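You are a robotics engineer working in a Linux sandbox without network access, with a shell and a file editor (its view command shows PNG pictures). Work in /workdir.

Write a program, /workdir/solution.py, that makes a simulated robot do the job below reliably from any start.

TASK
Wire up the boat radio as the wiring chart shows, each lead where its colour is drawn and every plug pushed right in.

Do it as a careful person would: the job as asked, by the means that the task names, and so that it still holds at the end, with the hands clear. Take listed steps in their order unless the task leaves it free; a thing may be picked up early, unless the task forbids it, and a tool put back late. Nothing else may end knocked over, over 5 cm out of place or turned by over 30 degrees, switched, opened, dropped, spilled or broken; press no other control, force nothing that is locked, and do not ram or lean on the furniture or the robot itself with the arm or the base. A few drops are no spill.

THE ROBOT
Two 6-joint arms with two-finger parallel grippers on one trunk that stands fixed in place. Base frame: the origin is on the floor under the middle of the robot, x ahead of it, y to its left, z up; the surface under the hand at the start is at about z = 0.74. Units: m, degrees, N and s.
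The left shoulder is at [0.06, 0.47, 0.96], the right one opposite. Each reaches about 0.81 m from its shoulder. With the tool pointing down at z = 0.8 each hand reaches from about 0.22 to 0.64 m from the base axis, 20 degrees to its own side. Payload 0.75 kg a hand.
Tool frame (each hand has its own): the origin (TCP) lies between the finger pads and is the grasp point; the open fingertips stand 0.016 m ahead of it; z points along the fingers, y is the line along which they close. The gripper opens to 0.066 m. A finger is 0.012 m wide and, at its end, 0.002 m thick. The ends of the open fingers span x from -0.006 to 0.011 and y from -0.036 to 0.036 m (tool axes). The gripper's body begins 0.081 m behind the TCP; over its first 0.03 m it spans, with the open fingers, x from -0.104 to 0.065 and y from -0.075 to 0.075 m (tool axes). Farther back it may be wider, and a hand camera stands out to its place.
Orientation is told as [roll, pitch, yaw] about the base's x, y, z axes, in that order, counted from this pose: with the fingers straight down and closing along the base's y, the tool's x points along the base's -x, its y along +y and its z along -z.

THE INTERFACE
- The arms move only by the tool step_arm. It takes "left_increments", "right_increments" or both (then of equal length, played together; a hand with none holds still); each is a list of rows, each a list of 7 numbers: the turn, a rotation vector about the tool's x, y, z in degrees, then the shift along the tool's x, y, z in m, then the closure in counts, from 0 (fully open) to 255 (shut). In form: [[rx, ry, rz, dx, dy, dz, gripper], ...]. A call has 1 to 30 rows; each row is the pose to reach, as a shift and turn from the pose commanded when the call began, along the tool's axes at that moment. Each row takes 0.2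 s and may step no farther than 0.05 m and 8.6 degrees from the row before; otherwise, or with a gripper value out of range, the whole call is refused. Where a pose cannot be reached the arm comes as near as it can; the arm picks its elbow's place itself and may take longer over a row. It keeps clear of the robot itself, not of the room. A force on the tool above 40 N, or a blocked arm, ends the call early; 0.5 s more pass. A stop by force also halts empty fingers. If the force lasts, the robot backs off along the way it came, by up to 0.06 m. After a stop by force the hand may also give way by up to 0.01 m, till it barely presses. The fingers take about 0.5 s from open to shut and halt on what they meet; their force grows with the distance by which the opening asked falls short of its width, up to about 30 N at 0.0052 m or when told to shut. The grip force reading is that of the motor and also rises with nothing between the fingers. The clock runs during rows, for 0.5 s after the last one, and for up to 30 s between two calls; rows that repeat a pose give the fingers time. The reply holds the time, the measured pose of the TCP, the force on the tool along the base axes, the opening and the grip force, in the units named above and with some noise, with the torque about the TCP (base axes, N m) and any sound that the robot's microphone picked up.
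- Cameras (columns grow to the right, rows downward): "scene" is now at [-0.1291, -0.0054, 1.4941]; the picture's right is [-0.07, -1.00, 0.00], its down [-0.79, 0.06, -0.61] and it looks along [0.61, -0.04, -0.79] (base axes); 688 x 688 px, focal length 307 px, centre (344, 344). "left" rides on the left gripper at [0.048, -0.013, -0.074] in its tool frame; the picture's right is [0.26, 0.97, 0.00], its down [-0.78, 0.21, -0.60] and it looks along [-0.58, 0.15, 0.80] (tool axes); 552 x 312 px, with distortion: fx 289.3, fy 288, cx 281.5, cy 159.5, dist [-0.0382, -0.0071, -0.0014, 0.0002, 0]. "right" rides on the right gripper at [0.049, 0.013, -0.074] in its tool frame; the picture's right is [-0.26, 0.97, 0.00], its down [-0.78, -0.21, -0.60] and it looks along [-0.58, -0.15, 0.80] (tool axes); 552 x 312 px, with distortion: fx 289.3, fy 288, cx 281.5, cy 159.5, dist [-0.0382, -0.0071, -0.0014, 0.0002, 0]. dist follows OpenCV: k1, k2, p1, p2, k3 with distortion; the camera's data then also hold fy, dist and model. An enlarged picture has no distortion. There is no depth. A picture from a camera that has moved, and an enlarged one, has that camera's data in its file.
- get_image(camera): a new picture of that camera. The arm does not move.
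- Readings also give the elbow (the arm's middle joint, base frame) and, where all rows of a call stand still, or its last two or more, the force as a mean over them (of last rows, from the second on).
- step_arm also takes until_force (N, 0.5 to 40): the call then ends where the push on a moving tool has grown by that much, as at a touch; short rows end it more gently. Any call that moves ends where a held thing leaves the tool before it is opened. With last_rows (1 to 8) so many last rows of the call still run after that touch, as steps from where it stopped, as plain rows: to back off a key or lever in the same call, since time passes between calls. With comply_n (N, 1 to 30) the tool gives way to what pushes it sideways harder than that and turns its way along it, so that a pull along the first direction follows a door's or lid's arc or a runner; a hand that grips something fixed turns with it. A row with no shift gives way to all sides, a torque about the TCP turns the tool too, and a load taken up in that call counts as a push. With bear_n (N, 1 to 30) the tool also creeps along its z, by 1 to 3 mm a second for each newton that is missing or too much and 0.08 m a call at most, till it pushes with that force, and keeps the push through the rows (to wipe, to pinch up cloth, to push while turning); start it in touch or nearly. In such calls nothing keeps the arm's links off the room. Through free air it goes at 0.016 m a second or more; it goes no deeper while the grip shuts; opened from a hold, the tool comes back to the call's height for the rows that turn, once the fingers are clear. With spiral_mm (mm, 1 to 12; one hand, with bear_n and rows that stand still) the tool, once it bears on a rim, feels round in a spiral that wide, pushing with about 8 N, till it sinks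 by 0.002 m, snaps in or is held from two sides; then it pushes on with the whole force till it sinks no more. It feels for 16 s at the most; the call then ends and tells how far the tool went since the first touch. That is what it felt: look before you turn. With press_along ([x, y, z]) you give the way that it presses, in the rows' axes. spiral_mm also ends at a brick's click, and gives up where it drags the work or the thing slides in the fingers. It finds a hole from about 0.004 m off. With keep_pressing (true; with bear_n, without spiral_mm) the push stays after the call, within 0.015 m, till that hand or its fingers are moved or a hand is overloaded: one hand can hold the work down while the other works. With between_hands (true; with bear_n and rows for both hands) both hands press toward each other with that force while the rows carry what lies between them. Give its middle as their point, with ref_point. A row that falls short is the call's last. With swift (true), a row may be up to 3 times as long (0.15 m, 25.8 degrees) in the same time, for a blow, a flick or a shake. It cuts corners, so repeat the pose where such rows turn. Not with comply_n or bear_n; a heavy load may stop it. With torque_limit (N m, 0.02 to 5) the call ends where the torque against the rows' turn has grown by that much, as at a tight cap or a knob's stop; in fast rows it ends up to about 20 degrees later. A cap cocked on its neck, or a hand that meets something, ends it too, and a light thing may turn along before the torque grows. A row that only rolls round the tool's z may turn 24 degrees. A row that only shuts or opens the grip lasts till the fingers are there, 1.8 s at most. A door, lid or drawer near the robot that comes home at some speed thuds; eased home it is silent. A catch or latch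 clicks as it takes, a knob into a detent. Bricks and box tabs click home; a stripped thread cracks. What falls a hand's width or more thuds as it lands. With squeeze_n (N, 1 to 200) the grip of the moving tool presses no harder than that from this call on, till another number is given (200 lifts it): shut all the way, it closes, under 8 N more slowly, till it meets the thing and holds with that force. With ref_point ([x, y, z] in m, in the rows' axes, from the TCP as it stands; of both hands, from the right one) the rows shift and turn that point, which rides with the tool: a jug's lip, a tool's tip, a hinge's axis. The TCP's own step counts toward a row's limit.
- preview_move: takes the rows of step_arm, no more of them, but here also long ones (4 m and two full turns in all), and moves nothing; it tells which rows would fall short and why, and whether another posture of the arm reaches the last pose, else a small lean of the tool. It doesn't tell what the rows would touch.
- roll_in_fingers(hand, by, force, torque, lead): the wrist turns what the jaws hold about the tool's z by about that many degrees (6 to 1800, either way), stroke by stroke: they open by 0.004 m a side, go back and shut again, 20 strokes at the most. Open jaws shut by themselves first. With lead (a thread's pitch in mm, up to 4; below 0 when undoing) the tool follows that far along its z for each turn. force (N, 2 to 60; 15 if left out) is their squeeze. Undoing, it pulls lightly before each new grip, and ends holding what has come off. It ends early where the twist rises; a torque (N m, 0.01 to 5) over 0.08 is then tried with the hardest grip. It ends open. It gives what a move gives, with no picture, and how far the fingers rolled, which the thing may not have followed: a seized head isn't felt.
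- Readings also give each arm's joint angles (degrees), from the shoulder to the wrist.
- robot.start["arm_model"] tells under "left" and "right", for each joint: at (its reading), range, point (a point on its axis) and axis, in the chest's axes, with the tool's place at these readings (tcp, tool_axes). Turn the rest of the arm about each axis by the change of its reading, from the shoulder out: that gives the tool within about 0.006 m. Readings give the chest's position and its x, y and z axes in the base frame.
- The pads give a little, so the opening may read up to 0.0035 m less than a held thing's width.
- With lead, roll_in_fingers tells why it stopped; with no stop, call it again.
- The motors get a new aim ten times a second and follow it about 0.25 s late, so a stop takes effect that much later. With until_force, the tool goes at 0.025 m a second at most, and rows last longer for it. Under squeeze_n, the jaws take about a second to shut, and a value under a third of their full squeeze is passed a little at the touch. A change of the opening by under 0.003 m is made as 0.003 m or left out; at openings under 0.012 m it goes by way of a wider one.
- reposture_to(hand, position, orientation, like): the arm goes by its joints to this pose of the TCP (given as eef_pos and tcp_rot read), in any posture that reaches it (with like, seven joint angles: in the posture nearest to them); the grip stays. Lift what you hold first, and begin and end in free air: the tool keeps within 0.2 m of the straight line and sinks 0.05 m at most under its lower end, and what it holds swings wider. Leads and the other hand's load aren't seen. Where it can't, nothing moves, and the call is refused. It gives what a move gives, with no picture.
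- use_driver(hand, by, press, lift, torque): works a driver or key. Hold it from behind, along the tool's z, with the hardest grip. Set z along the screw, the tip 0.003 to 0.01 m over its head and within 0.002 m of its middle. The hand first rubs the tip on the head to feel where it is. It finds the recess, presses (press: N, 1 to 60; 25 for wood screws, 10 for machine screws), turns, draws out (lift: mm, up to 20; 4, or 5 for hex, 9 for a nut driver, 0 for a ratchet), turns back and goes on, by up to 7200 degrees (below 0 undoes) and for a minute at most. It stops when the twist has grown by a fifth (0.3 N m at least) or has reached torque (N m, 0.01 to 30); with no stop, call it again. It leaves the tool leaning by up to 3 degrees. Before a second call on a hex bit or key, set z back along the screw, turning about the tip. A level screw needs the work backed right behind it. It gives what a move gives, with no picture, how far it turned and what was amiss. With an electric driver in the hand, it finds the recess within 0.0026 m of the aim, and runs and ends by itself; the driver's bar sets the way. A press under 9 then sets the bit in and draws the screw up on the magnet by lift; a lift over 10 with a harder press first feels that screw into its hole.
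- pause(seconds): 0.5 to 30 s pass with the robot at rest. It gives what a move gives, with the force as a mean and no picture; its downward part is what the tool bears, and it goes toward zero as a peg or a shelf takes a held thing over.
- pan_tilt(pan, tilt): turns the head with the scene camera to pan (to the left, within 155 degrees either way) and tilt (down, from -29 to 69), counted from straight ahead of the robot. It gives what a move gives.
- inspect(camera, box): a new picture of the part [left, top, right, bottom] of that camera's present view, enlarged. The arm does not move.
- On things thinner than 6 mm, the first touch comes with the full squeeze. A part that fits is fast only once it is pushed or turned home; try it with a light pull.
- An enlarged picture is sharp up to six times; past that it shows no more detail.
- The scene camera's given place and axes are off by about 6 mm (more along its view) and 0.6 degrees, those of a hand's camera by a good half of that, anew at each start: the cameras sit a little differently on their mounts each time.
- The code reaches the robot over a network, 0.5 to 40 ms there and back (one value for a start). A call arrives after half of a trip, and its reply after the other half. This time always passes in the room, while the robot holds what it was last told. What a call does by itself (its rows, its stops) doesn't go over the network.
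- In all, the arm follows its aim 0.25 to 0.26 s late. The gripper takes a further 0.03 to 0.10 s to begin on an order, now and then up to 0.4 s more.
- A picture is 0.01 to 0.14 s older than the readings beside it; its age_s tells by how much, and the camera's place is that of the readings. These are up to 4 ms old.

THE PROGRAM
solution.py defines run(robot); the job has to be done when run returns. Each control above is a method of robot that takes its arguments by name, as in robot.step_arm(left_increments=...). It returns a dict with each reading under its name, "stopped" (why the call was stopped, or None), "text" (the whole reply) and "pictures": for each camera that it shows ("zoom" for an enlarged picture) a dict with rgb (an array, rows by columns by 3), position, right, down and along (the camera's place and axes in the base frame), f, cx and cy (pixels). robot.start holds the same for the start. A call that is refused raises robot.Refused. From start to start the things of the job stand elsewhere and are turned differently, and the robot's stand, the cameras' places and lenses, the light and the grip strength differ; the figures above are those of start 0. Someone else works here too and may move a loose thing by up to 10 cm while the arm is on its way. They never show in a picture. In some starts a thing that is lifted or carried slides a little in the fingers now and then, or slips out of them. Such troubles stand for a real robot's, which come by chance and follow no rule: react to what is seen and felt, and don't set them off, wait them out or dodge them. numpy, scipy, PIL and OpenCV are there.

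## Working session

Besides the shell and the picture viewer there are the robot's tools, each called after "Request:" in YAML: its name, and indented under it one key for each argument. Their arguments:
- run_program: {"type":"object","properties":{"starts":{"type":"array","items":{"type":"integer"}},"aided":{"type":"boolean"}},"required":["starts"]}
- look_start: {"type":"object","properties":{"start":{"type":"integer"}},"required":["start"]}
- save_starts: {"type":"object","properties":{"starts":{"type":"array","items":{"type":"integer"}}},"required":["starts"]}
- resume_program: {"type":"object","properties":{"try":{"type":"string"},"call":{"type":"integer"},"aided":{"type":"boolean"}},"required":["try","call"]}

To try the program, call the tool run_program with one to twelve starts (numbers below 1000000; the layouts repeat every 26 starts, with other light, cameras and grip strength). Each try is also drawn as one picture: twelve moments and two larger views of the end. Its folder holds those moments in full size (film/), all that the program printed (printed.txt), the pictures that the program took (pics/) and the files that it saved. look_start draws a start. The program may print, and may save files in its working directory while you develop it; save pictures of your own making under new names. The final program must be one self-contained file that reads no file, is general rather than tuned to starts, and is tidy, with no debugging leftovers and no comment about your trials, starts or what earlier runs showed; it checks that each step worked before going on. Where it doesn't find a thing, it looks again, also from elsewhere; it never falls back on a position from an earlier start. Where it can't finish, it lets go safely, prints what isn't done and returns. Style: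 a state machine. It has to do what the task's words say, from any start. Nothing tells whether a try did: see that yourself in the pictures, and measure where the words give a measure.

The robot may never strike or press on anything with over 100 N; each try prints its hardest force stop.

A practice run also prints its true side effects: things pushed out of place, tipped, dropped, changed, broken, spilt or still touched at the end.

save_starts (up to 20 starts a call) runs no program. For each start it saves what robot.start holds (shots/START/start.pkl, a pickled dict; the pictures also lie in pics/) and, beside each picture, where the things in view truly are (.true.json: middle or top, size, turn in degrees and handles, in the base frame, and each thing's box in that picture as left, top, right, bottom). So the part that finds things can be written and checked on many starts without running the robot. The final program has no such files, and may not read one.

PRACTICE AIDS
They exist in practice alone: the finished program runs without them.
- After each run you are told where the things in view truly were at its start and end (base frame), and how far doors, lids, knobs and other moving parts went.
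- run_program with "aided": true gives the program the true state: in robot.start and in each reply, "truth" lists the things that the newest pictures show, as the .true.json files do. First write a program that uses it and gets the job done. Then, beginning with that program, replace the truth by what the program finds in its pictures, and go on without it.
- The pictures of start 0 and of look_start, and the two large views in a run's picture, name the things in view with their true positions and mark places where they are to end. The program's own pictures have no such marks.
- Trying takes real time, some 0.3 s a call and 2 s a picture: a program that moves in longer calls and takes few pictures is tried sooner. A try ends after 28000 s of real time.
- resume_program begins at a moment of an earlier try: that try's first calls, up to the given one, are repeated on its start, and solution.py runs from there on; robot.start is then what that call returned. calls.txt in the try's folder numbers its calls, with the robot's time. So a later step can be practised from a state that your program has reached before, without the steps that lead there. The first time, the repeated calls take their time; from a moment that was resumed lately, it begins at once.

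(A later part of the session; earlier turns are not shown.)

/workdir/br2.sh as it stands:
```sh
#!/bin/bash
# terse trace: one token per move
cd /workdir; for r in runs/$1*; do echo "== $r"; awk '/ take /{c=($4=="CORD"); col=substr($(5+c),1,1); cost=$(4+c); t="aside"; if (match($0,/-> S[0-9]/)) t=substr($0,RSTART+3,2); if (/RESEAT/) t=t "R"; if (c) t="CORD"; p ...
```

```bash
cd /workdir && ./br2.sh 034
```

```text
== runs/034_start1001
 44:waside 69:baside 91:gaside 115:yaside 141:gS4 187:gS7 225:bS6 266:bS9 304:rS3 344:rS2 385:wS5 429:wS8 467:yS1 509:yS0 548:yS1R 575:gS4R !!done: all ten plugs are right in
 gaps 0:-0.3 1:1.1 2:0.4 3:0.4 4:0.5 5:-0.3 6:0.0 7:-0.1 8:-0.2 9:-0.4 loose cpu 1.0
== runs/034_start10011
 44:bS6 89:bS9 124:gaside 146:gaside 171:yS1 214:yS0 252:gaside(7.4) 275:raside 297:gS7 339:gS4 377:rS3 418:rS2 453:wS5 495:wS8 532:yS0R 557:yS1R !!done: all ten plugs are right in
 gaps 0:0.6 1:1.3 2:0.4 3:0.1 4:0.1 5:-0.4 6:-0.3 7:-0.0 8:-0.1 9:-0.7 loose cpu 1.0
== runs/034_start11012
 44:wCORD(13.4) 61:waside 84:bS6 125:bS9 163:raside 187:gaside 209:yS0 250:yS1 285:gaside 309:gS7 354:gS4 391:rS2 436:rS3 478:wS5 525:wS8 560:wS5R 584:yS1R !!done: all ten plugs are right in
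 gaps 0:-0.1 1:0.9 2:0.1 3:0.1 4:0.0 5:-0.5 6:-0.2 7:-0.0 8:-0.8 9:-0.5 loose cpu 0.9
== runs/034_start2002
 44:rS3 89:rS2 126:yaside 151:waside 174:bS6 213:bS9 253:gaside 275:yS1 319:yS0 !!take: the yellow plug is not where it was 328:yaside 349:yS0 389:gaside 412:gS7 455:gS4 492:wS5 534:wS8 !!done: all ten plugs are right in
 gaps 0:0.7 1:0.6 2:-0.2 3:-0.2 4:0.4 5:-0.3 6:-0.4 7:-0.1 8:-0.7 9:-0.6 loose cpu 1.2
== runs/034_start220
 44:raside 67:rS2 111:rS3 149:waside 172:bS6 214:bS9 250:wS8 289:wS5 326:gaside 351:gS7 391:gS4 432:yS1 476:yS0 !!done: all ten plugs are right in
 gaps 0:0.7 1:0.0 2:-0.5 3:-0.1 4:0.0 5:-0.5 6:-0.4 7:-0.4 8:-0.5 9:-0.6 loose cpu 1.0
== runs/034_start3007
 44:rS3 87:rS2 !!take: the red plug sits badly in the fingers 107:rS2 144:gaside 169:yS1 212:yS0 249:waside 272:bS6 318:bS9 355:gaside 379:gS7 422:gS4 463:waside 486:wS5 529:wS8 568:yS0R 597:yS1R !!done: all ten plugs are right in
 gaps 0:1.3 1:1.1 2:0.4 3:0.3 4:0.4 5:-0.2 6:-0.1 7:-0.3 8:-0.7 9:-0.3 loose cpu 1.3
== runs/034_start4010
 44:waside 67:baside 89:gaside 114:rS3 154:rS2 191:yS1 230:yS0 269:gaside 292:gS4 337:gS7 373:bS6 415:bS9+ 459:wS5 503:wS8 542:yS1R !!done: all ten plugs are right in
 gaps 0:-0.1 1:1.1 2:0.2 3:0.3 4:0.3 5:-0.1 6:-0.5 7:-0.1 8:0.1 9:-0.5 loose cpu 1.1
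== runs/034_start5011
 44:baside 67:baside 90:yaside 115:yaside 138:gaside 160:wS5 199:wS8 236:bS6 277:bS9 315:gS4 358:gS7 392:rS3 434:rS2 475:yS1 518:yS0 555:yS0R 582:yS1R !!done: all ten plugs are right in
 gaps 0:1.3 1:1.3 2:0.2 3:0.3 4:0.1 5:-0.5 6:-0.2 7:-0.0 8:-0.6 9:-0.6 loose cpu 1.1
== runs/034_start6011
 44:raside 69:yaside 91:yaside 113:rS3 159:rS2 200:waside 222:bS6 265:bS9 300:gaside 323:gS4 364:gS7 403:wS5 444:wS8 479:yS1 524:yS0 560:yS1R !!done: all ten plugs are right in
 gaps 0:0.8 1:0.2 2:-0.2 3:0.3 4:0.3 5:-0.3 6:-0.2 7:-0.1 8:-0.6 9:-0.7 loose cpu 1.0
== runs/034_start7012
 44:baside 67:wS5 111:wS8 147 229.8 SLOW choose 12.5 147:gaside 169:raside 192:yaside 216:rS3 258:rS2 297:yaside 322:gaside(7.2) 345:gS4 387:gS7 !!take: the green plug sits badly in the fingers 406:gS7 442:bS6 486:bS9 523:yS1 567:yS0 604:yS1R 629:wS5R !!done: all ten plugs are right in
 gaps 0:-0.1 1:1.1 2:-0.0 3:0.2 4:0.2 5:-0.3 6:-0.0 7:-0.1 8:-0.3 9:-0.1 loose cpu 1.1
== runs/034_start8011
 44:waside 69:waside 93:baside 117:gaside 142:yaside(7.1) 165:yaside 190:gaside 215:gS4 256:gS7 292:wS5 332:wS8 371:bS6 416:bS9 454:raside 476:yS1 523:yS0 562:rS2 603:rS3 638:yS0R 663:yS1R !!done: all ten plugs are right in
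 gaps 0:1.1 1:1.3 2:0.4 3:0.4 4:0.2 5:-0.2 6:-0.0 7:-0.1 8:-0.2 9:-0.5 loose cpu 1.3
== runs/034_start9012
 44:bS6 88:bS9 124:gaside 148 221.8 SLOW choose 6.7 148:gaside 173:rS3 213:rS2 254:yS1 296:yS0 336:gS4 382:gS7 419:waside 443:waside 466:wS5 507:wS8 543:yS1R !!done: all ten plugs are right in
 gaps 0:-0.3 1:1.0 2:-0.2 3:0.2 4:-0.0 5:-0.6 6:-0.2 7:-0.5 8:-0.8 9:-0.4 loose cpu 1.0
```

```bash
cd /workdir && ls && cat fin.sh && ./fin.sh && wc -l solution.py && sed -n 1,200p solution.py
```

```text
blobs
br.sh
br2.sh
dv.py
edit.py
ev.py
exp.py
exp_faults.py
fin.sh
lib.py
maps.py
mk.sh
mont.py
mp.py
old
pics
runs
shots
solution.py
src
start0
t1.py
t10.py
t11.py
t12.py
t13.py
t14.py
t15.py
t16.py
t17.py
t18.py
t19.py
t2.py
t20.py
t21.py
t22.py
t23.py
t24.py
t25.py
t26.py
t27.py
t28.py
t29.py
t3.py
t30.py
t31.py
t32.py
t4.py
t5.py
t6.py
t7.py
t8.py
t9.py
unused.py
v
#!/bin/bash
cd /workdir; cat src/[a-h]_*.py > solution.py; python3 -c "import solution"; wc solution.py
 1855 11510 96401 solution.py
1855 solution.py
"""Wires the boat radio: reads the chart, then plugs in the five leads one plug at a time.

Lengths are in metres and angles in degrees unless a name says otherwise. A plug's frame has its
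origin in the middle of the plug's body and its x along the pin.
"""
import itertools
from collections import Counter
from contextlib import suppress
from dataclasses import dataclass, replace
from functools import partial

import cv2
import numpy as np
from scipy.ndimage import map_coordinates, median_filter
from scipy.optimize import least_squares
from scipy.spatial.transform import Rotation

TABLE_Z = 0.74
SOCKET_Z = TABLE_Z + 0.04
SOCKETS = 10
SIDES = {"left": 1.0, "right": -1.0}
DOWN = np.diag([-1.0, 1.0, -1.0])
UP = np.array([0.0, 0.0, 1.0])
OPEN_WIDTH = 0.0665
MOUNT_DOUBT = np.array([0.0025, 0.0025, 0.005, 0.35, 0.35, 0.35])


# ---------------------------------------------------------------- geometry

def turn(vector):
    """Rotation matrix of a rotation vector in degrees."""
    return cv2.Rodrigues(np.radians(np.asarray(vector, float)))[0]


def turn_of(matrix):
    """Rotation vector, in degrees, of a rotation matrix."""
    return Rotation.from_matrix(matrix).as_rotvec(degrees=True)


def heading(yaw):
    return turn([0, 0, yaw])


def yaw_of(axes):
    return float(np.degrees(np.arctan2(axes[1, 0], axes[0, 0])))


def wrap(angle):
    return (angle + 180.0) % 360.0 - 180.0


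def apart(a, b):
    """The level distance between two points."""
    return float(np.hypot(*(a - b)[:2]))


def hand_axes(yaw, pitch, roll=0.0):
    """Tool axes for fingers that lean forward by pitch, rolled about the level direction yaw."""
    return heading(yaw) @ turn([roll, 0, 0]) @ turn([0, -pitch, 0]) @ DOWN


class Pose:
    """A place p and axes R (as columns)."""

    def __init__(self, p, R):
        self.p, self.R = np.asarray(p, float), np.asarray(R, float)

    def __matmul__(self, other):
        return Pose(self.p + self.R @ other.p, self.R @ other.R)

    def inverse(self):
        return Pose(-self.R.T @ self.p, self.R.T)

    def apply(self, points):
        return np.asarray(points, float) @ self.R.T + self.p

    def local(self, points):
        return (np.asarray(points, float) - self.p) @ self.R

    def shifted(self, shift):
        return Pose(self.p + shift, self.R)

    def ahead(self, x, y=0.0, z=0.0):
        return Pose(self.apply([x, y, z]), self.R)

    def rolled(self, angle):
        return Pose(self.p, self.R @ turn([angle, 0, 0]))

    def nudged(self, change):
        """Moved by change[:3] and turned by change[3:], both along its own axes."""
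        return self @ Pose(change[:3], turn(change[3:]))


class View:
    """A picture with its camera; `given` is the camera's pose as read, `pose` as corrected."""

    def __init__(self, picture):
        self.rgb = np.ascontiguousarray(picture["rgb"], dtype=np.uint8)
        axes = np.array([picture["right"], picture["down"], picture["along"]], float).T
        self.given = self.pose = Pose(picture["position"], Rotation.from_matrix(axes).as_matrix())
        self.focal = np.array([picture["f"], picture.get("fy", picture["f"])], float)
        self.centre = np.array([picture["cx"], picture["cy"]], float) - 0.5
        self.dist = np.array(picture.get("dist", np.zeros(5)), float)

    def project(self, points, pose=None):
        local = (pose or self.pose).local(points)
        flat = local[..., :2] / np.maximum(local[..., 2:], 1e-3)
        if self.dist.any():
            k1, k2, p1, p2 = self.dist[:4]
            x, y = flat[..., 0], flat[..., 1]
            r2 = np.minimum(x * x + y * y, 2.0)
            gain = 1 + k1 * r2 + k2 * r2 * r2
            flat = np.stack([x * gain + 2 * p1 * x * y + p2 * (r2 + 2 * x * x),
                             y * gain + p1 * (r2 + 2 * y * y) + 2 * p2 * x * y], -1)
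        return self.centre + self.focal * flat

    def holds(self, pixels, margin=1):
        height, width = self.rgb.shape[:2]
        return ((pixels >= margin) & (pixels <= np.array([width, height]) - 1 - margin)).all(-1)

    def sample(self, grid):
        """The colours at a 2-D grid of points, and which of the points are in the picture."""
        pixels = self.project(grid).astype(np.float32)
        return cv2.remap(self.rgb, pixels, None, cv2.INTER_LINEAR), self.holds(pixels)


def mosaic(views, grid):
    """Several pictures laid on one grid of points, each point from the picture it is deepest in."""
    image = np.zeros(grid.shape, np.uint8)
    best = np.zeros(grid.shape[:2], np.float32)
    for view in views:
        colours, seen = view.sample(grid)
        pixels = view.project(grid)
        inside = np.minimum(pixels, np.array(view.rgb.shape[1::-1]) - pixels).min(-1) * seen
        image[inside > best] = colours[inside > best]
        best = np.maximum(best, inside)
    return image, best > 0


def meet_plane(origin, directions, point, normal):
    reach = ((point - origin) @ normal) / (directions @ normal)
    return origin + directions * reach[..., None]


class Trouble(Exception):
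    """A step did not work; the message says which."""


# ---------------------------------------------------------------- arms

class Arm:
    """One arm, steered in joint space so that friction and the joints' zero errors are made up for.

    `q` holds the true joint angles: the readings plus `offset`, which the calibration finds.
    """

    JOINTS = [0, 1, 3, 4, 5, 6]
    STIFFNESS = np.array([75.0, 265.0, 250.0, 70.0, 150.0, 20.0])   # N m per radian
    FRICTION = np.array([0.18, 0.85, 0.55, 0.32, 0.32, 0.35])       # lag of a moving joint

    FINGER_EDGES = np.array([[[0.0120, 0.0440, -0.003], [0.0080, 0.0352, 0.0168]],     # of an open finger
                             [[0.0090, 0.0335, 0.0163], [-0.0018, 0.0334, 0.0167]],
                             [[-0.0018, 0.0334, 0.0167], [-0.0053, 0.0340, 0.0028]]])

    def __init__(self, robot, side):
        self.robot, self.side, self.sign = robot, side, SIDES[side]
        model = robot.start["arm_model"][side]
        chest = np.array(robot.start["chest position"])
        self.zero = np.array(model["at"])[self.JOINTS]
        self.limits = np.array(model["range"])[self.JOINTS]
        self.points = np.array(model["point"])[self.JOINTS] + chest
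        axes = np.array(model["axis"])[self.JOINTS]
        self.axes = axes / np.linalg.norm(axes, axis=1, keepdims=True)
        self.rest = Pose(np.array(model["tcp"]) + chest,
                         Rotation.from_matrix(np.array(model["tool_axes"]).T).as_matrix())
        self.links = np.linalg.norm(np.diff(self.points[[1, 2, 4]], axis=0), axis=1)
        self.offset = np.zeros(6)
        self.mount_error = self.finger_error = np.zeros(6)
        self.closure = 0
        self.lag = np.stack([np.zeros(6), self.FRICTION], 1)        # per joint: sag, friction
        self.lag_cov = np.tile(np.diag([0.3, 0.12]) ** 2, (6, 1, 1))
        self.read(robot.start)
        self.aim = self.reading.copy()
        self.mount = self.forward(self.reading).inverse() @ View(robot.start["pictures"][side]).given

    # ------------------------------------------------ kinematics

    def forward(self, q, jacobian=False):
        R, shift, axes, points = np.eye(3), np.zeros(3), [], []
        for axis, point, angle in zip(self.axes, self.points, np.radians(q - self.zero)):
            axes.append(R @ axis)
            points.append(R @ point + shift)
            R = R @ cv2.Rodrigues(axis * angle)[0]
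            shift = points[-1] - R @ point
        tool = Pose(shift, R) @ self.rest
        if not jacobian:
            return tool
        axes = np.array(axes)
        return tool, np.vstack([np.cross(axes, tool.p - np.array(points)).T, axes.T])
```

```bash
cd /workdir && sed -n 200,620p solution.py
```

```text
    def inverse(self, pose, seed):
        """Joint angles near seed for a tool pose, or None."""
        q = np.array(seed, float)
        for _ in range(50):
            tool, J = self.forward(q, True)
            miss = np.r_[pose.p - tool.p, cv2.Rodrigues(pose.R @ tool.R.T)[0].ravel()]
            if np.abs(miss).max() < 2e-5:
                return q
            step = np.degrees(np.linalg.solve(J.T @ J + 1e-6 * np.eye(6), J.T @ miss))
            q += step * min(1.0, 25.0 / np.abs(step).max())
        return None

    def to_wrist(self, pose):
        return pose.p - np.linalg.norm(self.rest.p - self.points[4]) * pose.R[:, 2] - self.points[1]

    def stretch(self, pose):
        """The share of the arm's full length that a tool pose takes."""
        return np.linalg.norm(self.to_wrist(pose)) / self.links.sum()

    def posture(self, pose):
        """The joint angles for a tool pose with the elbow up and the wrist bent down, or None."""
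        if not 0.27 < self.stretch(pose) < 0.988:
            return None
        upper, fore = self.links
        out = self.to_wrist(pose)
        span = np.linalg.norm(out)

        def slope(v):
            return np.degrees(np.arctan2(v[2], np.hypot(v[0], v[1])))

        def signed(a, b, axis):
            a, b = a - axis * (a @ axis), b - axis * (b @ axis)
            return np.degrees(np.arctan2(np.cross(a, b) @ axis, a @ b))

        rest_upper, rest_fore = self.points[2] - self.points[1], self.points[4] - self.points[2]
        level = np.cross(self.axes[1], UP)
        rest_rise = [np.degrees(np.arctan2(v[2], v @ level)) for v in (rest_upper, rest_fore)]
        rise = slope(out) + np.degrees(np.arccos((upper ** 2 + span ** 2 - fore ** 2) / (2 * upper * span)))
        fall = slope(out) - np.degrees(np.arccos((fore ** 2 + span ** 2 - upper ** 2) / (2 * fore * span)))
        q = self.zero.copy()
        q[0] += signed(level, out, self.axes[0])
        q[1] += rest_rise[0] - rise
        q[2] += rest_rise[1] - fall - (rest_rise[0] - rise)
        for joint, column in ((3, 2), (4, 2), (5, 0)):
            tool, J = self.forward(q, True)
            q[joint] = wrap(q[joint] + signed(tool.R[:, column], pose.R[:, column], J[3:, joint]))
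        q = self.inverse(pose, q)
        if q is None:
            return None
        q[3:] = wrap(q[3:] if wrap(q[4]) > 0 else q[3:] * [1, -1, 1] + [180, 0, 180])
        return q if self.leeway(q) > 2 and q[4] > 5 else None

    def leeway(self, q):
        """How far the joints are from the ends of their ranges."""
        return min((q - self.limits[:, 0]).min(), (self.limits[:, 1] - q).min())

    def awkwardness(self, q):
        """Grows as a joint nears its end, the wrist comes straight or the forearm and the hand are rolled far."""
        if q is None or self.leeway(q) < 5.5 or q[4] < 12 or abs(q[3]) > 125:
            return np.inf
        return max(0.0, 20 - q[4]) / 6 + max(0.0, abs(q[3]) - 80) / 30 + max(0.0, abs(q[5]) - 135) / 20

    # ------------------------------------------------ readings

    def read(self, reply):
        side = self.side
        place = np.array(reply[side + "_eef_pos"])
        axes = Rotation.from_euler("xyz", reply[side + "_tcp_rot"], degrees=True).as_matrix() @ DOWN
        coarse = np.array(reply[side + "_joint angles"])[self.JOINTS]
        self.reading = self.refine(coarse, Pose(place, axes), 0.06)
        self.width = float(reply[side + "_gripper_width"])
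        self.force = np.array(reply.get(side + "_mean force", reply[side + "_contact_force"]), float)

    def refine(self, coarse, pose, angle_noise):
        """Joint readings are rounded; the tool's pose tells the rest."""
        tool, J = self.forward(coarse, True)
        system = np.vstack([np.radians(J[:3]) / 1e-4, J[3:] / angle_noise, np.eye(6) / 0.06])
        miss = np.r_[(pose.p - tool.p) / 1e-4, turn_of(pose.R @ tool.R.T) / angle_noise, np.zeros(6)]
        return coarse + np.linalg.lstsq(system, miss, rcond=None)[0]

    @property
    def q(self):
        return self.reading + self.offset

    @property
    def tool(self):
        return self.forward(self.q)

    def camera_at(self, reading, offset=None, mount_error=None):
        offset = self.offset if offset is None else offset
        mount_error = self.mount_error if mount_error is None else mount_error
        return (self.forward(reading + offset) @ self.mount).nudged(mount_error)

    def look(self, box=None):
        """A picture from the hand's camera, with the camera's and the tool's true poses."""
        if box is None:
            view = View(self.robot.get_image(camera=self.side)["pictures"][self.side])
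        else:
            view = View(self.robot.inspect(camera=self.side, box=box)["pictures"]["zoom"])
        view.reading = self.reading = self.refine(self.reading, view.given @ self.mount.inverse(), 0.03)
        view.pose, view.tool = self.camera_at(view.reading), self.tool
        return view

    def find_fingers(self, views):
        """Finds where the camera sits on the hand from the outline of the open, black fingers."""
        bright = np.zeros(views[0].rgb.shape[:2], bool)
        for view in views:
            level = cv2.GaussianBlur(view.rgb.max(-1).astype(np.float32), (0, 0), 0.7)
            bright |= level > (np.median(level[:90, 150:400]) + np.percentile(level, 20)) / 2
        parts = cv2.connectedComponents(bright.astype(np.uint8))[1]
        beyond = (parts == np.bincount(parts[:40].ravel(), minlength=2)[1:].argmax() + 1).astype(np.uint8)
        gap = cv2.distanceTransform(beyond, cv2.DIST_L2, 5) - cv2.distanceTransform(1 - beyond, cv2.DIST_L2, 5)
        gap = cv2.GaussianBlur(gap - 0.5 * np.sign(gap), (0, 0), 0.8).astype(float)
        part = np.linspace(0.12, 0.88, 7)[:, None, None]
        points = (self.FINGER_EDGES[:, 0] * (1 - part) + self.FINGER_EDGES[:, 1] * part).reshape(-1, 3)
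        points = np.vstack([points, points * [1, -1, 1]])

        def misses(x):
            pixels = views[0].project(points, self.mount.nudged(x * MOUNT_DOUBT))
            return map_coordinates(gap, pixels.T[::-1], order=1, mode="nearest")

        x = np.zeros(6)
        for softness in (4.0, 1.0):
            x = least_squares(lambda y: np.r_[misses(y), 0.5 * y], x, loss="soft_l1", f_scale=softness).x
        if np.mean(np.abs(misses(x)) < 1.0) < 0.8 or np.abs(x).max() > 5:
            return False
        self.mount_error = self.finger_error = x * MOUNT_DOUBT
        return True

    def finger_misses(self, mount_error):
        """By what angles, in radians, a camera error puts the fingertips off where they were seen."""
        tips = np.vstack([self.FINGER_EDGES[1], self.FINGER_EDGES[1] * [1, -1, 1]])
        seen, guessed = (self.mount.nudged(error).local(tips) for error in (self.finger_error, mount_error))
        return (seen[:, :2] / seen[:, 2:] - guessed[:, :2] / guessed[:, 2:]).ravel()

    # ------------------------------------------------ motion

    def send(self, aims):
        """Plays motor aims (joint angles as read), one a row; returns the last reply."""
        for first in range(0, len(aims), 30):
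            origin = self.forward(self.aim).inverse()
            steps = [origin @ self.forward(aim) for aim in aims[first:first + 30]]
            rows = [[*map(float, turn_of(s.R)), *map(float, s.p), int(self.closure)] for s in steps]
            reply = self.robot.step_arm(**{self.side + "_increments": rows})
            self.read(reply)
            if "out of reach" in reply["text"]:
                reply["stopped"] = reply["stopped"] or "a pose is out of reach"
            if reply["stopped"]:
                self.aim = self.reading.copy()
                self.lag[:, 0] = 0.0
                self.lag_cov[:, 0, 0] += 1.0
                break
            self.aim = np.array(aims[first:first + 30][-1])
        return reply

    def spaced(self, aims):
        """The same way with rows put in wherever a step would be too long."""
        result, before = [], self.aim
        for aim in aims:
            step = self.forward(before).inverse() @ self.forward(aim)
            count = int(max(np.linalg.norm(step.p) / 0.04, np.linalg.norm(turn_of(step.R)) / 7.0)) + 1
            result += [before + (aim - before) * (i + 1) / count for i in range(count)]
            before = aim
        return result

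    def line(self, goal, speed, easing):
        """Joint angles along a straight way of the tool point to goal, easing off over so many rows at both ends."""
        start = self.q
        a, b = self.forward(start), self.forward(goal)
        work = max(np.linalg.norm(b.p - a.p) / speed, np.linalg.norm(turn_of(a.R.T @ b.R)) / 6.0,
                   np.abs(goal - start).max() / 9.0)
        pace = np.convolve(np.r_[0.5, np.ones(max(0, int(np.ceil(work - 1.4)))), 0.6, 0.25, 0.06], np.ones(easing))
        way = []
        for part in np.cumsum(pace) / pace.sum():
            q = start + (goal - start) * part
            for _ in range(3):
                tool, J = self.forward(q, True)
                A = J[:3, :3]
                q[:3] += np.degrees(np.linalg.solve(A.T @ A + 1e-4 * np.eye(3),
                                                    A.T @ (a.p + (b.p - a.p) * part - tool.p)))
            way.append(q)
        return way

    def follow(self, way, push=None):
        """Goes along true joint angles; each joint's aim leads by its lag, and by what push needs."""
        sag, friction = self.lag.T
        lead = np.clip(self.aim - self.reading - sag, -friction, friction) * 0.6
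        anchor, sense, aims = self.q, np.zeros(6), []
        for i, q in enumerate(way):
            ahead = way[min(i + 1, len(way) - 1)] if i else way[min(2, len(way) - 1)]
            moving = np.abs(ahead - anchor) > 0.05
            sense = np.where(moving, np.sign(ahead - anchor), sense)
            anchor = np.where(np.abs(q - anchor) > 0.05, q, anchor)
            aim = q - self.offset + sag + np.where(sense != 0, sense * friction, lead)
            if push is not None:
                aim = aim + np.degrees(self.forward(q, True)[1][:3].T @ push[i] / self.STIFFNESS)
            aims.append(aim)
        before = self.reading
        reply = self.send(self.spaced(aims))
        if not reply["stopped"] and push is None:
            self.learn(np.where((self.reading - before) * sense > 0.1, sense, 0.0), sense)
        return reply

    def learn(self, moved, asked):
        """Kalman update of each joint's sag and friction from how far it rests behind its aim."""
        self.lag_cov += np.diag([0.06, 0.015]) ** 2
        for j, behind in enumerate(self.aim - self.reading):
            H = np.array([1.0, asked[j]])
            surprise = behind - H @ self.lag[j]
            if (moved[j] or surprise * asked[j] > 0) and abs(surprise) < 2.0:
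                gain = self.lag_cov[j] @ H / (H @ self.lag_cov[j] @ H + 0.1 ** 2)
                self.lag[j] += gain * surprise
                self.lag_cov[j] -= np.outer(gain, H @ self.lag_cov[j])
        self.lag[:, 1] = np.clip(self.lag[:, 1], 0.4 * self.FRICTION, 2.0 * self.FRICTION)

    def move(self, pose, speed=0.035, within=None, easing=1):
        """Takes the tool straight to a pose; with `within`, it goes on until it is that near."""
        goal = self.posture(pose)
        if goal is None:
            raise Trouble(f"the {self.side} arm cannot reach {pose.p.round(3)}")
        for _ in range(4):
            reply = self.follow(self.line(goal, speed, easing))
            if reply["stopped"]:
                raise Trouble(f"the {self.side} arm was stopped: {reply['stopped']}")
            if within is None or np.linalg.norm(self.tool.p - pose.p) < within:
                break

    def press(self, poses, pushes):
        """Aims at one pose after the other, each a short way on, while pushing with a force for each."""
        way = [self.q]
        for pose in poses:
            q = self.inverse(pose, way[-1])
            way.append(way[-1] if q is None or np.abs(q - way[-1]).max() > 30 else q)
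        return self.follow(way[1:], push=np.asarray(pushes))

    def ask_jaws(self, opening):
        """The jaws go to this width with the next move; a width of 0 shuts them."""
        self.closure = int(round(255 * np.clip(1 - opening / OPEN_WIDTH, 0, 1)))

    def set_jaws(self, opening):
        """Lets the arm come to rest, then moves the jaws alone."""
        rest = self.reading + self.lag[:, 0]
        if np.abs(self.aim - rest).max() > 2.0:
            self.send(self.spaced([self.aim + (rest - self.aim) * part for part in (0.25, 0.5, 0.75, 1.0)]))
        self.ask_jaws(opening)
        return self.send(self.spaced([rest]) + [rest] * 2)


# ---------------------------------------------------------------- the devices' fronts

def plane_grid(frame, along, up, step):
    """Points of a vertical plane, laid out as the robot sees them: columns run toward its right."""
    ys, zs = np.meshgrid(np.arange(along[1], along[0], -step), np.arange(up[1], up[0], -step))
    return frame.apply(np.stack([np.zeros_like(ys), ys, zs], -1))


def disc(outer, inner=0.0):
    size = int(np.ceil(outer))
    radius = np.hypot(*np.mgrid[-size:size + 1, -size:size + 1])
    kernel = ((radius <= outer) & (radius >= inner)).astype(np.float32)
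    return kernel / kernel.sum()


def peak_offset(scores, x, y):
    """Where a peak lies between the samples."""
    def vertex(a, b, c):
        return 0.5 * (a - c) / min(a - 2 * b + c, -1e-9)
    return np.array([x + vertex(*scores[y, x - 1:x + 2]), y + vertex(*scores[y - 1:y + 2, x])])


def detail(image):
    """Print and rings with shading and colour cast taken out."""
    grey = np.sqrt(cv2.cvtColor(image, cv2.COLOR_RGB2GRAY).astype(np.float32) + 5)
    return cv2.GaussianBlur(grey, (0, 0), 1.5) - cv2.GaussianBlur(grey, (0, 0), 6)


def find_rings(views, frame, depth):
    """Rays of the scene camera to dark holes in even, grey rings, best first."""
    step = 0.00075
    grid = plane_grid(frame, (-0.62, 0.55), (-depth, depth), step)
    image, seen = mosaic(views, grid)
    grey = cv2.cvtColor(image, cv2.COLOR_RGB2GRAY).astype(np.float32)
    band = disc(0.0078 / step, 0.0048 / step)
    ring = cv2.filter2D(grey, -1, band)
    spread = np.sqrt(np.maximum(cv2.filter2D(grey * grey, -1, band) - ring * ring, 0))
    hole = cv2.filter2D(grey, -1, disc(0.0024 / step))
    inner = cv2.erode(seen.astype(np.uint8), np.ones((25, 25)), borderValue=0)
    score = (ring - hole - 1.5 * spread) / (ring + 20) * inner
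    peaks = np.argwhere((score == cv2.dilate(score, np.ones((21, 21)))) & (score > 0.15))
    peaks = sorted(peaks, key=lambda yx: -score[tuple(yx)])[:30]
    contrast = cv2.filter2D(grey, -1, disc(0.0065 / step, 0.0035 / step)) - cv2.filter2D(grey, -1, disc(0.0032 / step))
    points = []
    for y, x in peaks:
        dy, dx = np.unravel_index(contrast[y - 2:y + 3, x - 2:x + 3].argmax(), (5, 5))
        u, v = peak_offset(contrast, x + dx - 2, y + dy - 2)
        points.append(grid[0, 0] - step * (u * frame.R[:, 1] + v * UP))
    return np.array(points).reshape(-1, 3) - views[0].pose.p


def find_socket_row(views, frame, depth):
    """The row's frame (x into the sockets, y to the left) and the sockets' places, left to right."""
    origin = views[0].pose.p
    spots = meet_plane(origin, find_rings(views, frame, depth), SOCKET_Z * UP, UP)
    row = []
    for a, b in itertools.combinations(spots, 2):
        along = (b - a) / np.linalg.norm(b - a)
        if abs(along[1]) > 0.85 and np.linalg.norm(b - a) > 0.2:
            near = spots[np.abs((spots - a) @ np.cross(UP, along)) < 0.004]
            row = near if len(near) > len(row) else row
    if len(row) < SOCKETS:
        raise Trouble(f"only {len(row)} sockets are in sight")
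    row = row[:SOCKETS]
    slope, x = np.polyfit(row[:, 1], row[:, 0], 1)
    return Pose([x, 0, SOCKET_Z], heading(-np.degrees(np.arctan(slope)))), row[np.argsort(-row[:, 1])]


class Panel:
    """The fronts of the devices as the scene camera saw them, used as a calibration target.

    The print on the fronts is found again in the hands' pictures. One fit to all those sightings
    gives the joints' zero errors, the errors of the three cameras and the true place of the row.
    """

    STEP = 0.0005
    PRIOR = np.r_[0.004, 0.004, 0.008, 0.5, 0.5, 0.5, 0.05, 5.0,
                  np.tile(np.r_[0.7, 0.7, 0.9, 2.5, 2.5, 2.5, MOUNT_DOUBT], 2)]

    def __init__(self, views, frame, sockets, arms):
        self.arms, self.eye, self.seen_frame = arms, views[0].given, frame
        along = frame.local(sockets)[:, 1]
        grid = plane_grid(frame, (along.min() - 0.07, along.max() + 0.07), (-0.04, 0.09), self.STEP)
        self.detail = detail(mosaic(views, grid)[0])
        self.rays, self.socket_rays = self.eye.local(grid), self.eye.local(sockets)
        self.marks = self.choose_marks(frame.local(grid), along)
        self.sightings = []
        self.adopt(np.r_[np.zeros(14), arms["left"].mount_error, np.zeros(6), arms["right"].mount_error])

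    def choose_marks(self, local, along):
        """Pixels of the rings and of well-defined bits of print above them."""
        beside = np.abs(local[0, :, 1][:, None] - along)
        level = int(np.abs(local[:, 0, 2]).argmin())
        marks = [(int(u), level, 24, 24) for u in beside.argmin(0)]
        height = local[:, 0, 2][:, None]
        allowed = (beside.min(1) < 0.022) & (height > 0.017) & (height < 0.072)
        corners = cv2.goodFeaturesToTrack(self.detail, 70, 0.06, 26, mask=allowed.astype(np.uint8), blockSize=21)
        return marks + [(int(u), int(v), 20, 14) for u, v in corners[:, 0]]

    def geometry(self, errors):
        frame = Pose(self.seen_frame.p + [errors[6], 0, 0], heading(errors[7]) @ self.seen_frame.R)
        return self.eye.nudged(errors[:6]), frame

    def place(self, rays, errors):
        eye, frame = self.geometry(errors)
        return meet_plane(eye.p, rays @ eye.R.T, frame.p, frame.R[:, 0])

    def arm_errors(self, errors, side):
        first = 8 if side == "left" else 20
        return errors[first:first + 6], errors[first + 6:first + 12]

    def adopt(self, errors):
        self.errors = errors
        self.frame = self.geometry(errors)[1]
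        self.sockets = self.place(self.socket_rays, errors)
        self.grid = self.place(self.rays, errors)
        for side, arm in self.arms.items():
            arm.offset, arm.mount_error = self.arm_errors(errors, side)

    def match(self, view, reach, quality, together=False):
        """Marks found within `reach` of where they should be: their indices and their pixels."""
        reach = int(reach / self.STEP)
        image, seen = view.sample(self.grid)
        seen &= np.linalg.norm(self.grid - view.pose.p, axis=-1) < 0.36
        flat = np.pad(detail(image) * cv2.erode(seen.astype(np.uint8), np.ones((9, 9))), reach + 30)
        scores = {}
        for i, (u, v, w, h) in enumerate(self.marks):
            if seen[v, u]:
                window = flat[v + 30 - h:v + 31 + h + 2 * reach, u + 30 - w:u + 31 + w + 2 * reach]
                scores[i] = cv2.matchTemplate(window, self.detail[v - h:v + h + 1, u - w:u + w + 1],
                                              cv2.TM_CCOEFF_NORMED)
        if together and scores:
            votes = sum(np.clip(cv2.dilate(s, np.ones((21, 21))) - 0.55, 0, None) ** 2 for s in scores.values())
            y, x = np.unravel_index(cv2.GaussianBlur(votes, (0, 0), 4).argmax(), votes.shape)
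            rows, columns = np.indices(votes.shape)
            scores = {i: s * (np.hypot(rows - y, columns - x) < 20) for i, s in scores.items()}
        found, points = [], []
        for i, score in scores.items():
            _, best, _, (x, y) = cv2.minMaxLoc(score)
            if best > quality and 0 < x < 2 * reach and 0 < y < 2 * reach:
                u, v = (self.marks[i][:2] + peak_offset(score, x, y) - reach).astype(np.float32)
                found.append(i)
                points.append([cv2.getRectSubPix(self.grid[..., k].astype(np.float32), (1, 1), (u, v))[0, 0]
                               for k in range(3)])
        return found, view.project(np.array(points).reshape(-1, 3))

    def mark_rays(self, indices):
        return np.array([self.rays[self.marks[i][1], self.marks[i][0]] for i in indices])

    def locate(self, view, reach):
        """Corrects a hand's view by the print that it shows; returns the marks found and their pixels."""
        start = view.pose
        for step, (search, quality) in enumerate(((reach, 0.68), (0.005, 0.8), (0.003, 0.84))):
            found, pixels = self.match(view, search, quality, together=step == 0 and reach > 0.008)
            if not found:
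                view.pose = start
                break
            points = self.place(self.mark_rays(found), self.errors)
            trust = np.repeat([reach / 2, reach * 80], 3)

            def misfit(x):
                return np.r_[(view.project(points, start.nudged(x * trust)) - pixels).ravel(), 0.5 * x]

            fit = least_squares(misfit, np.zeros(6), loss="soft_l1", f_scale=1.0 if step == 0 else 0.5, max_nfev=25)
            view.pose = start.nudged(fit.x * trust)
            good = np.linalg.norm(view.project(points) - pixels, axis=1) < 1.2
            found, pixels = [i for i, ok in zip(found, good) if ok], pixels[good]
        return found, pixels

    def add(self, arm, view, reach):
        """Takes a hand's picture into the calibration; tells whether it showed enough."""
        found, pixels = self.locate(view, reach)
```

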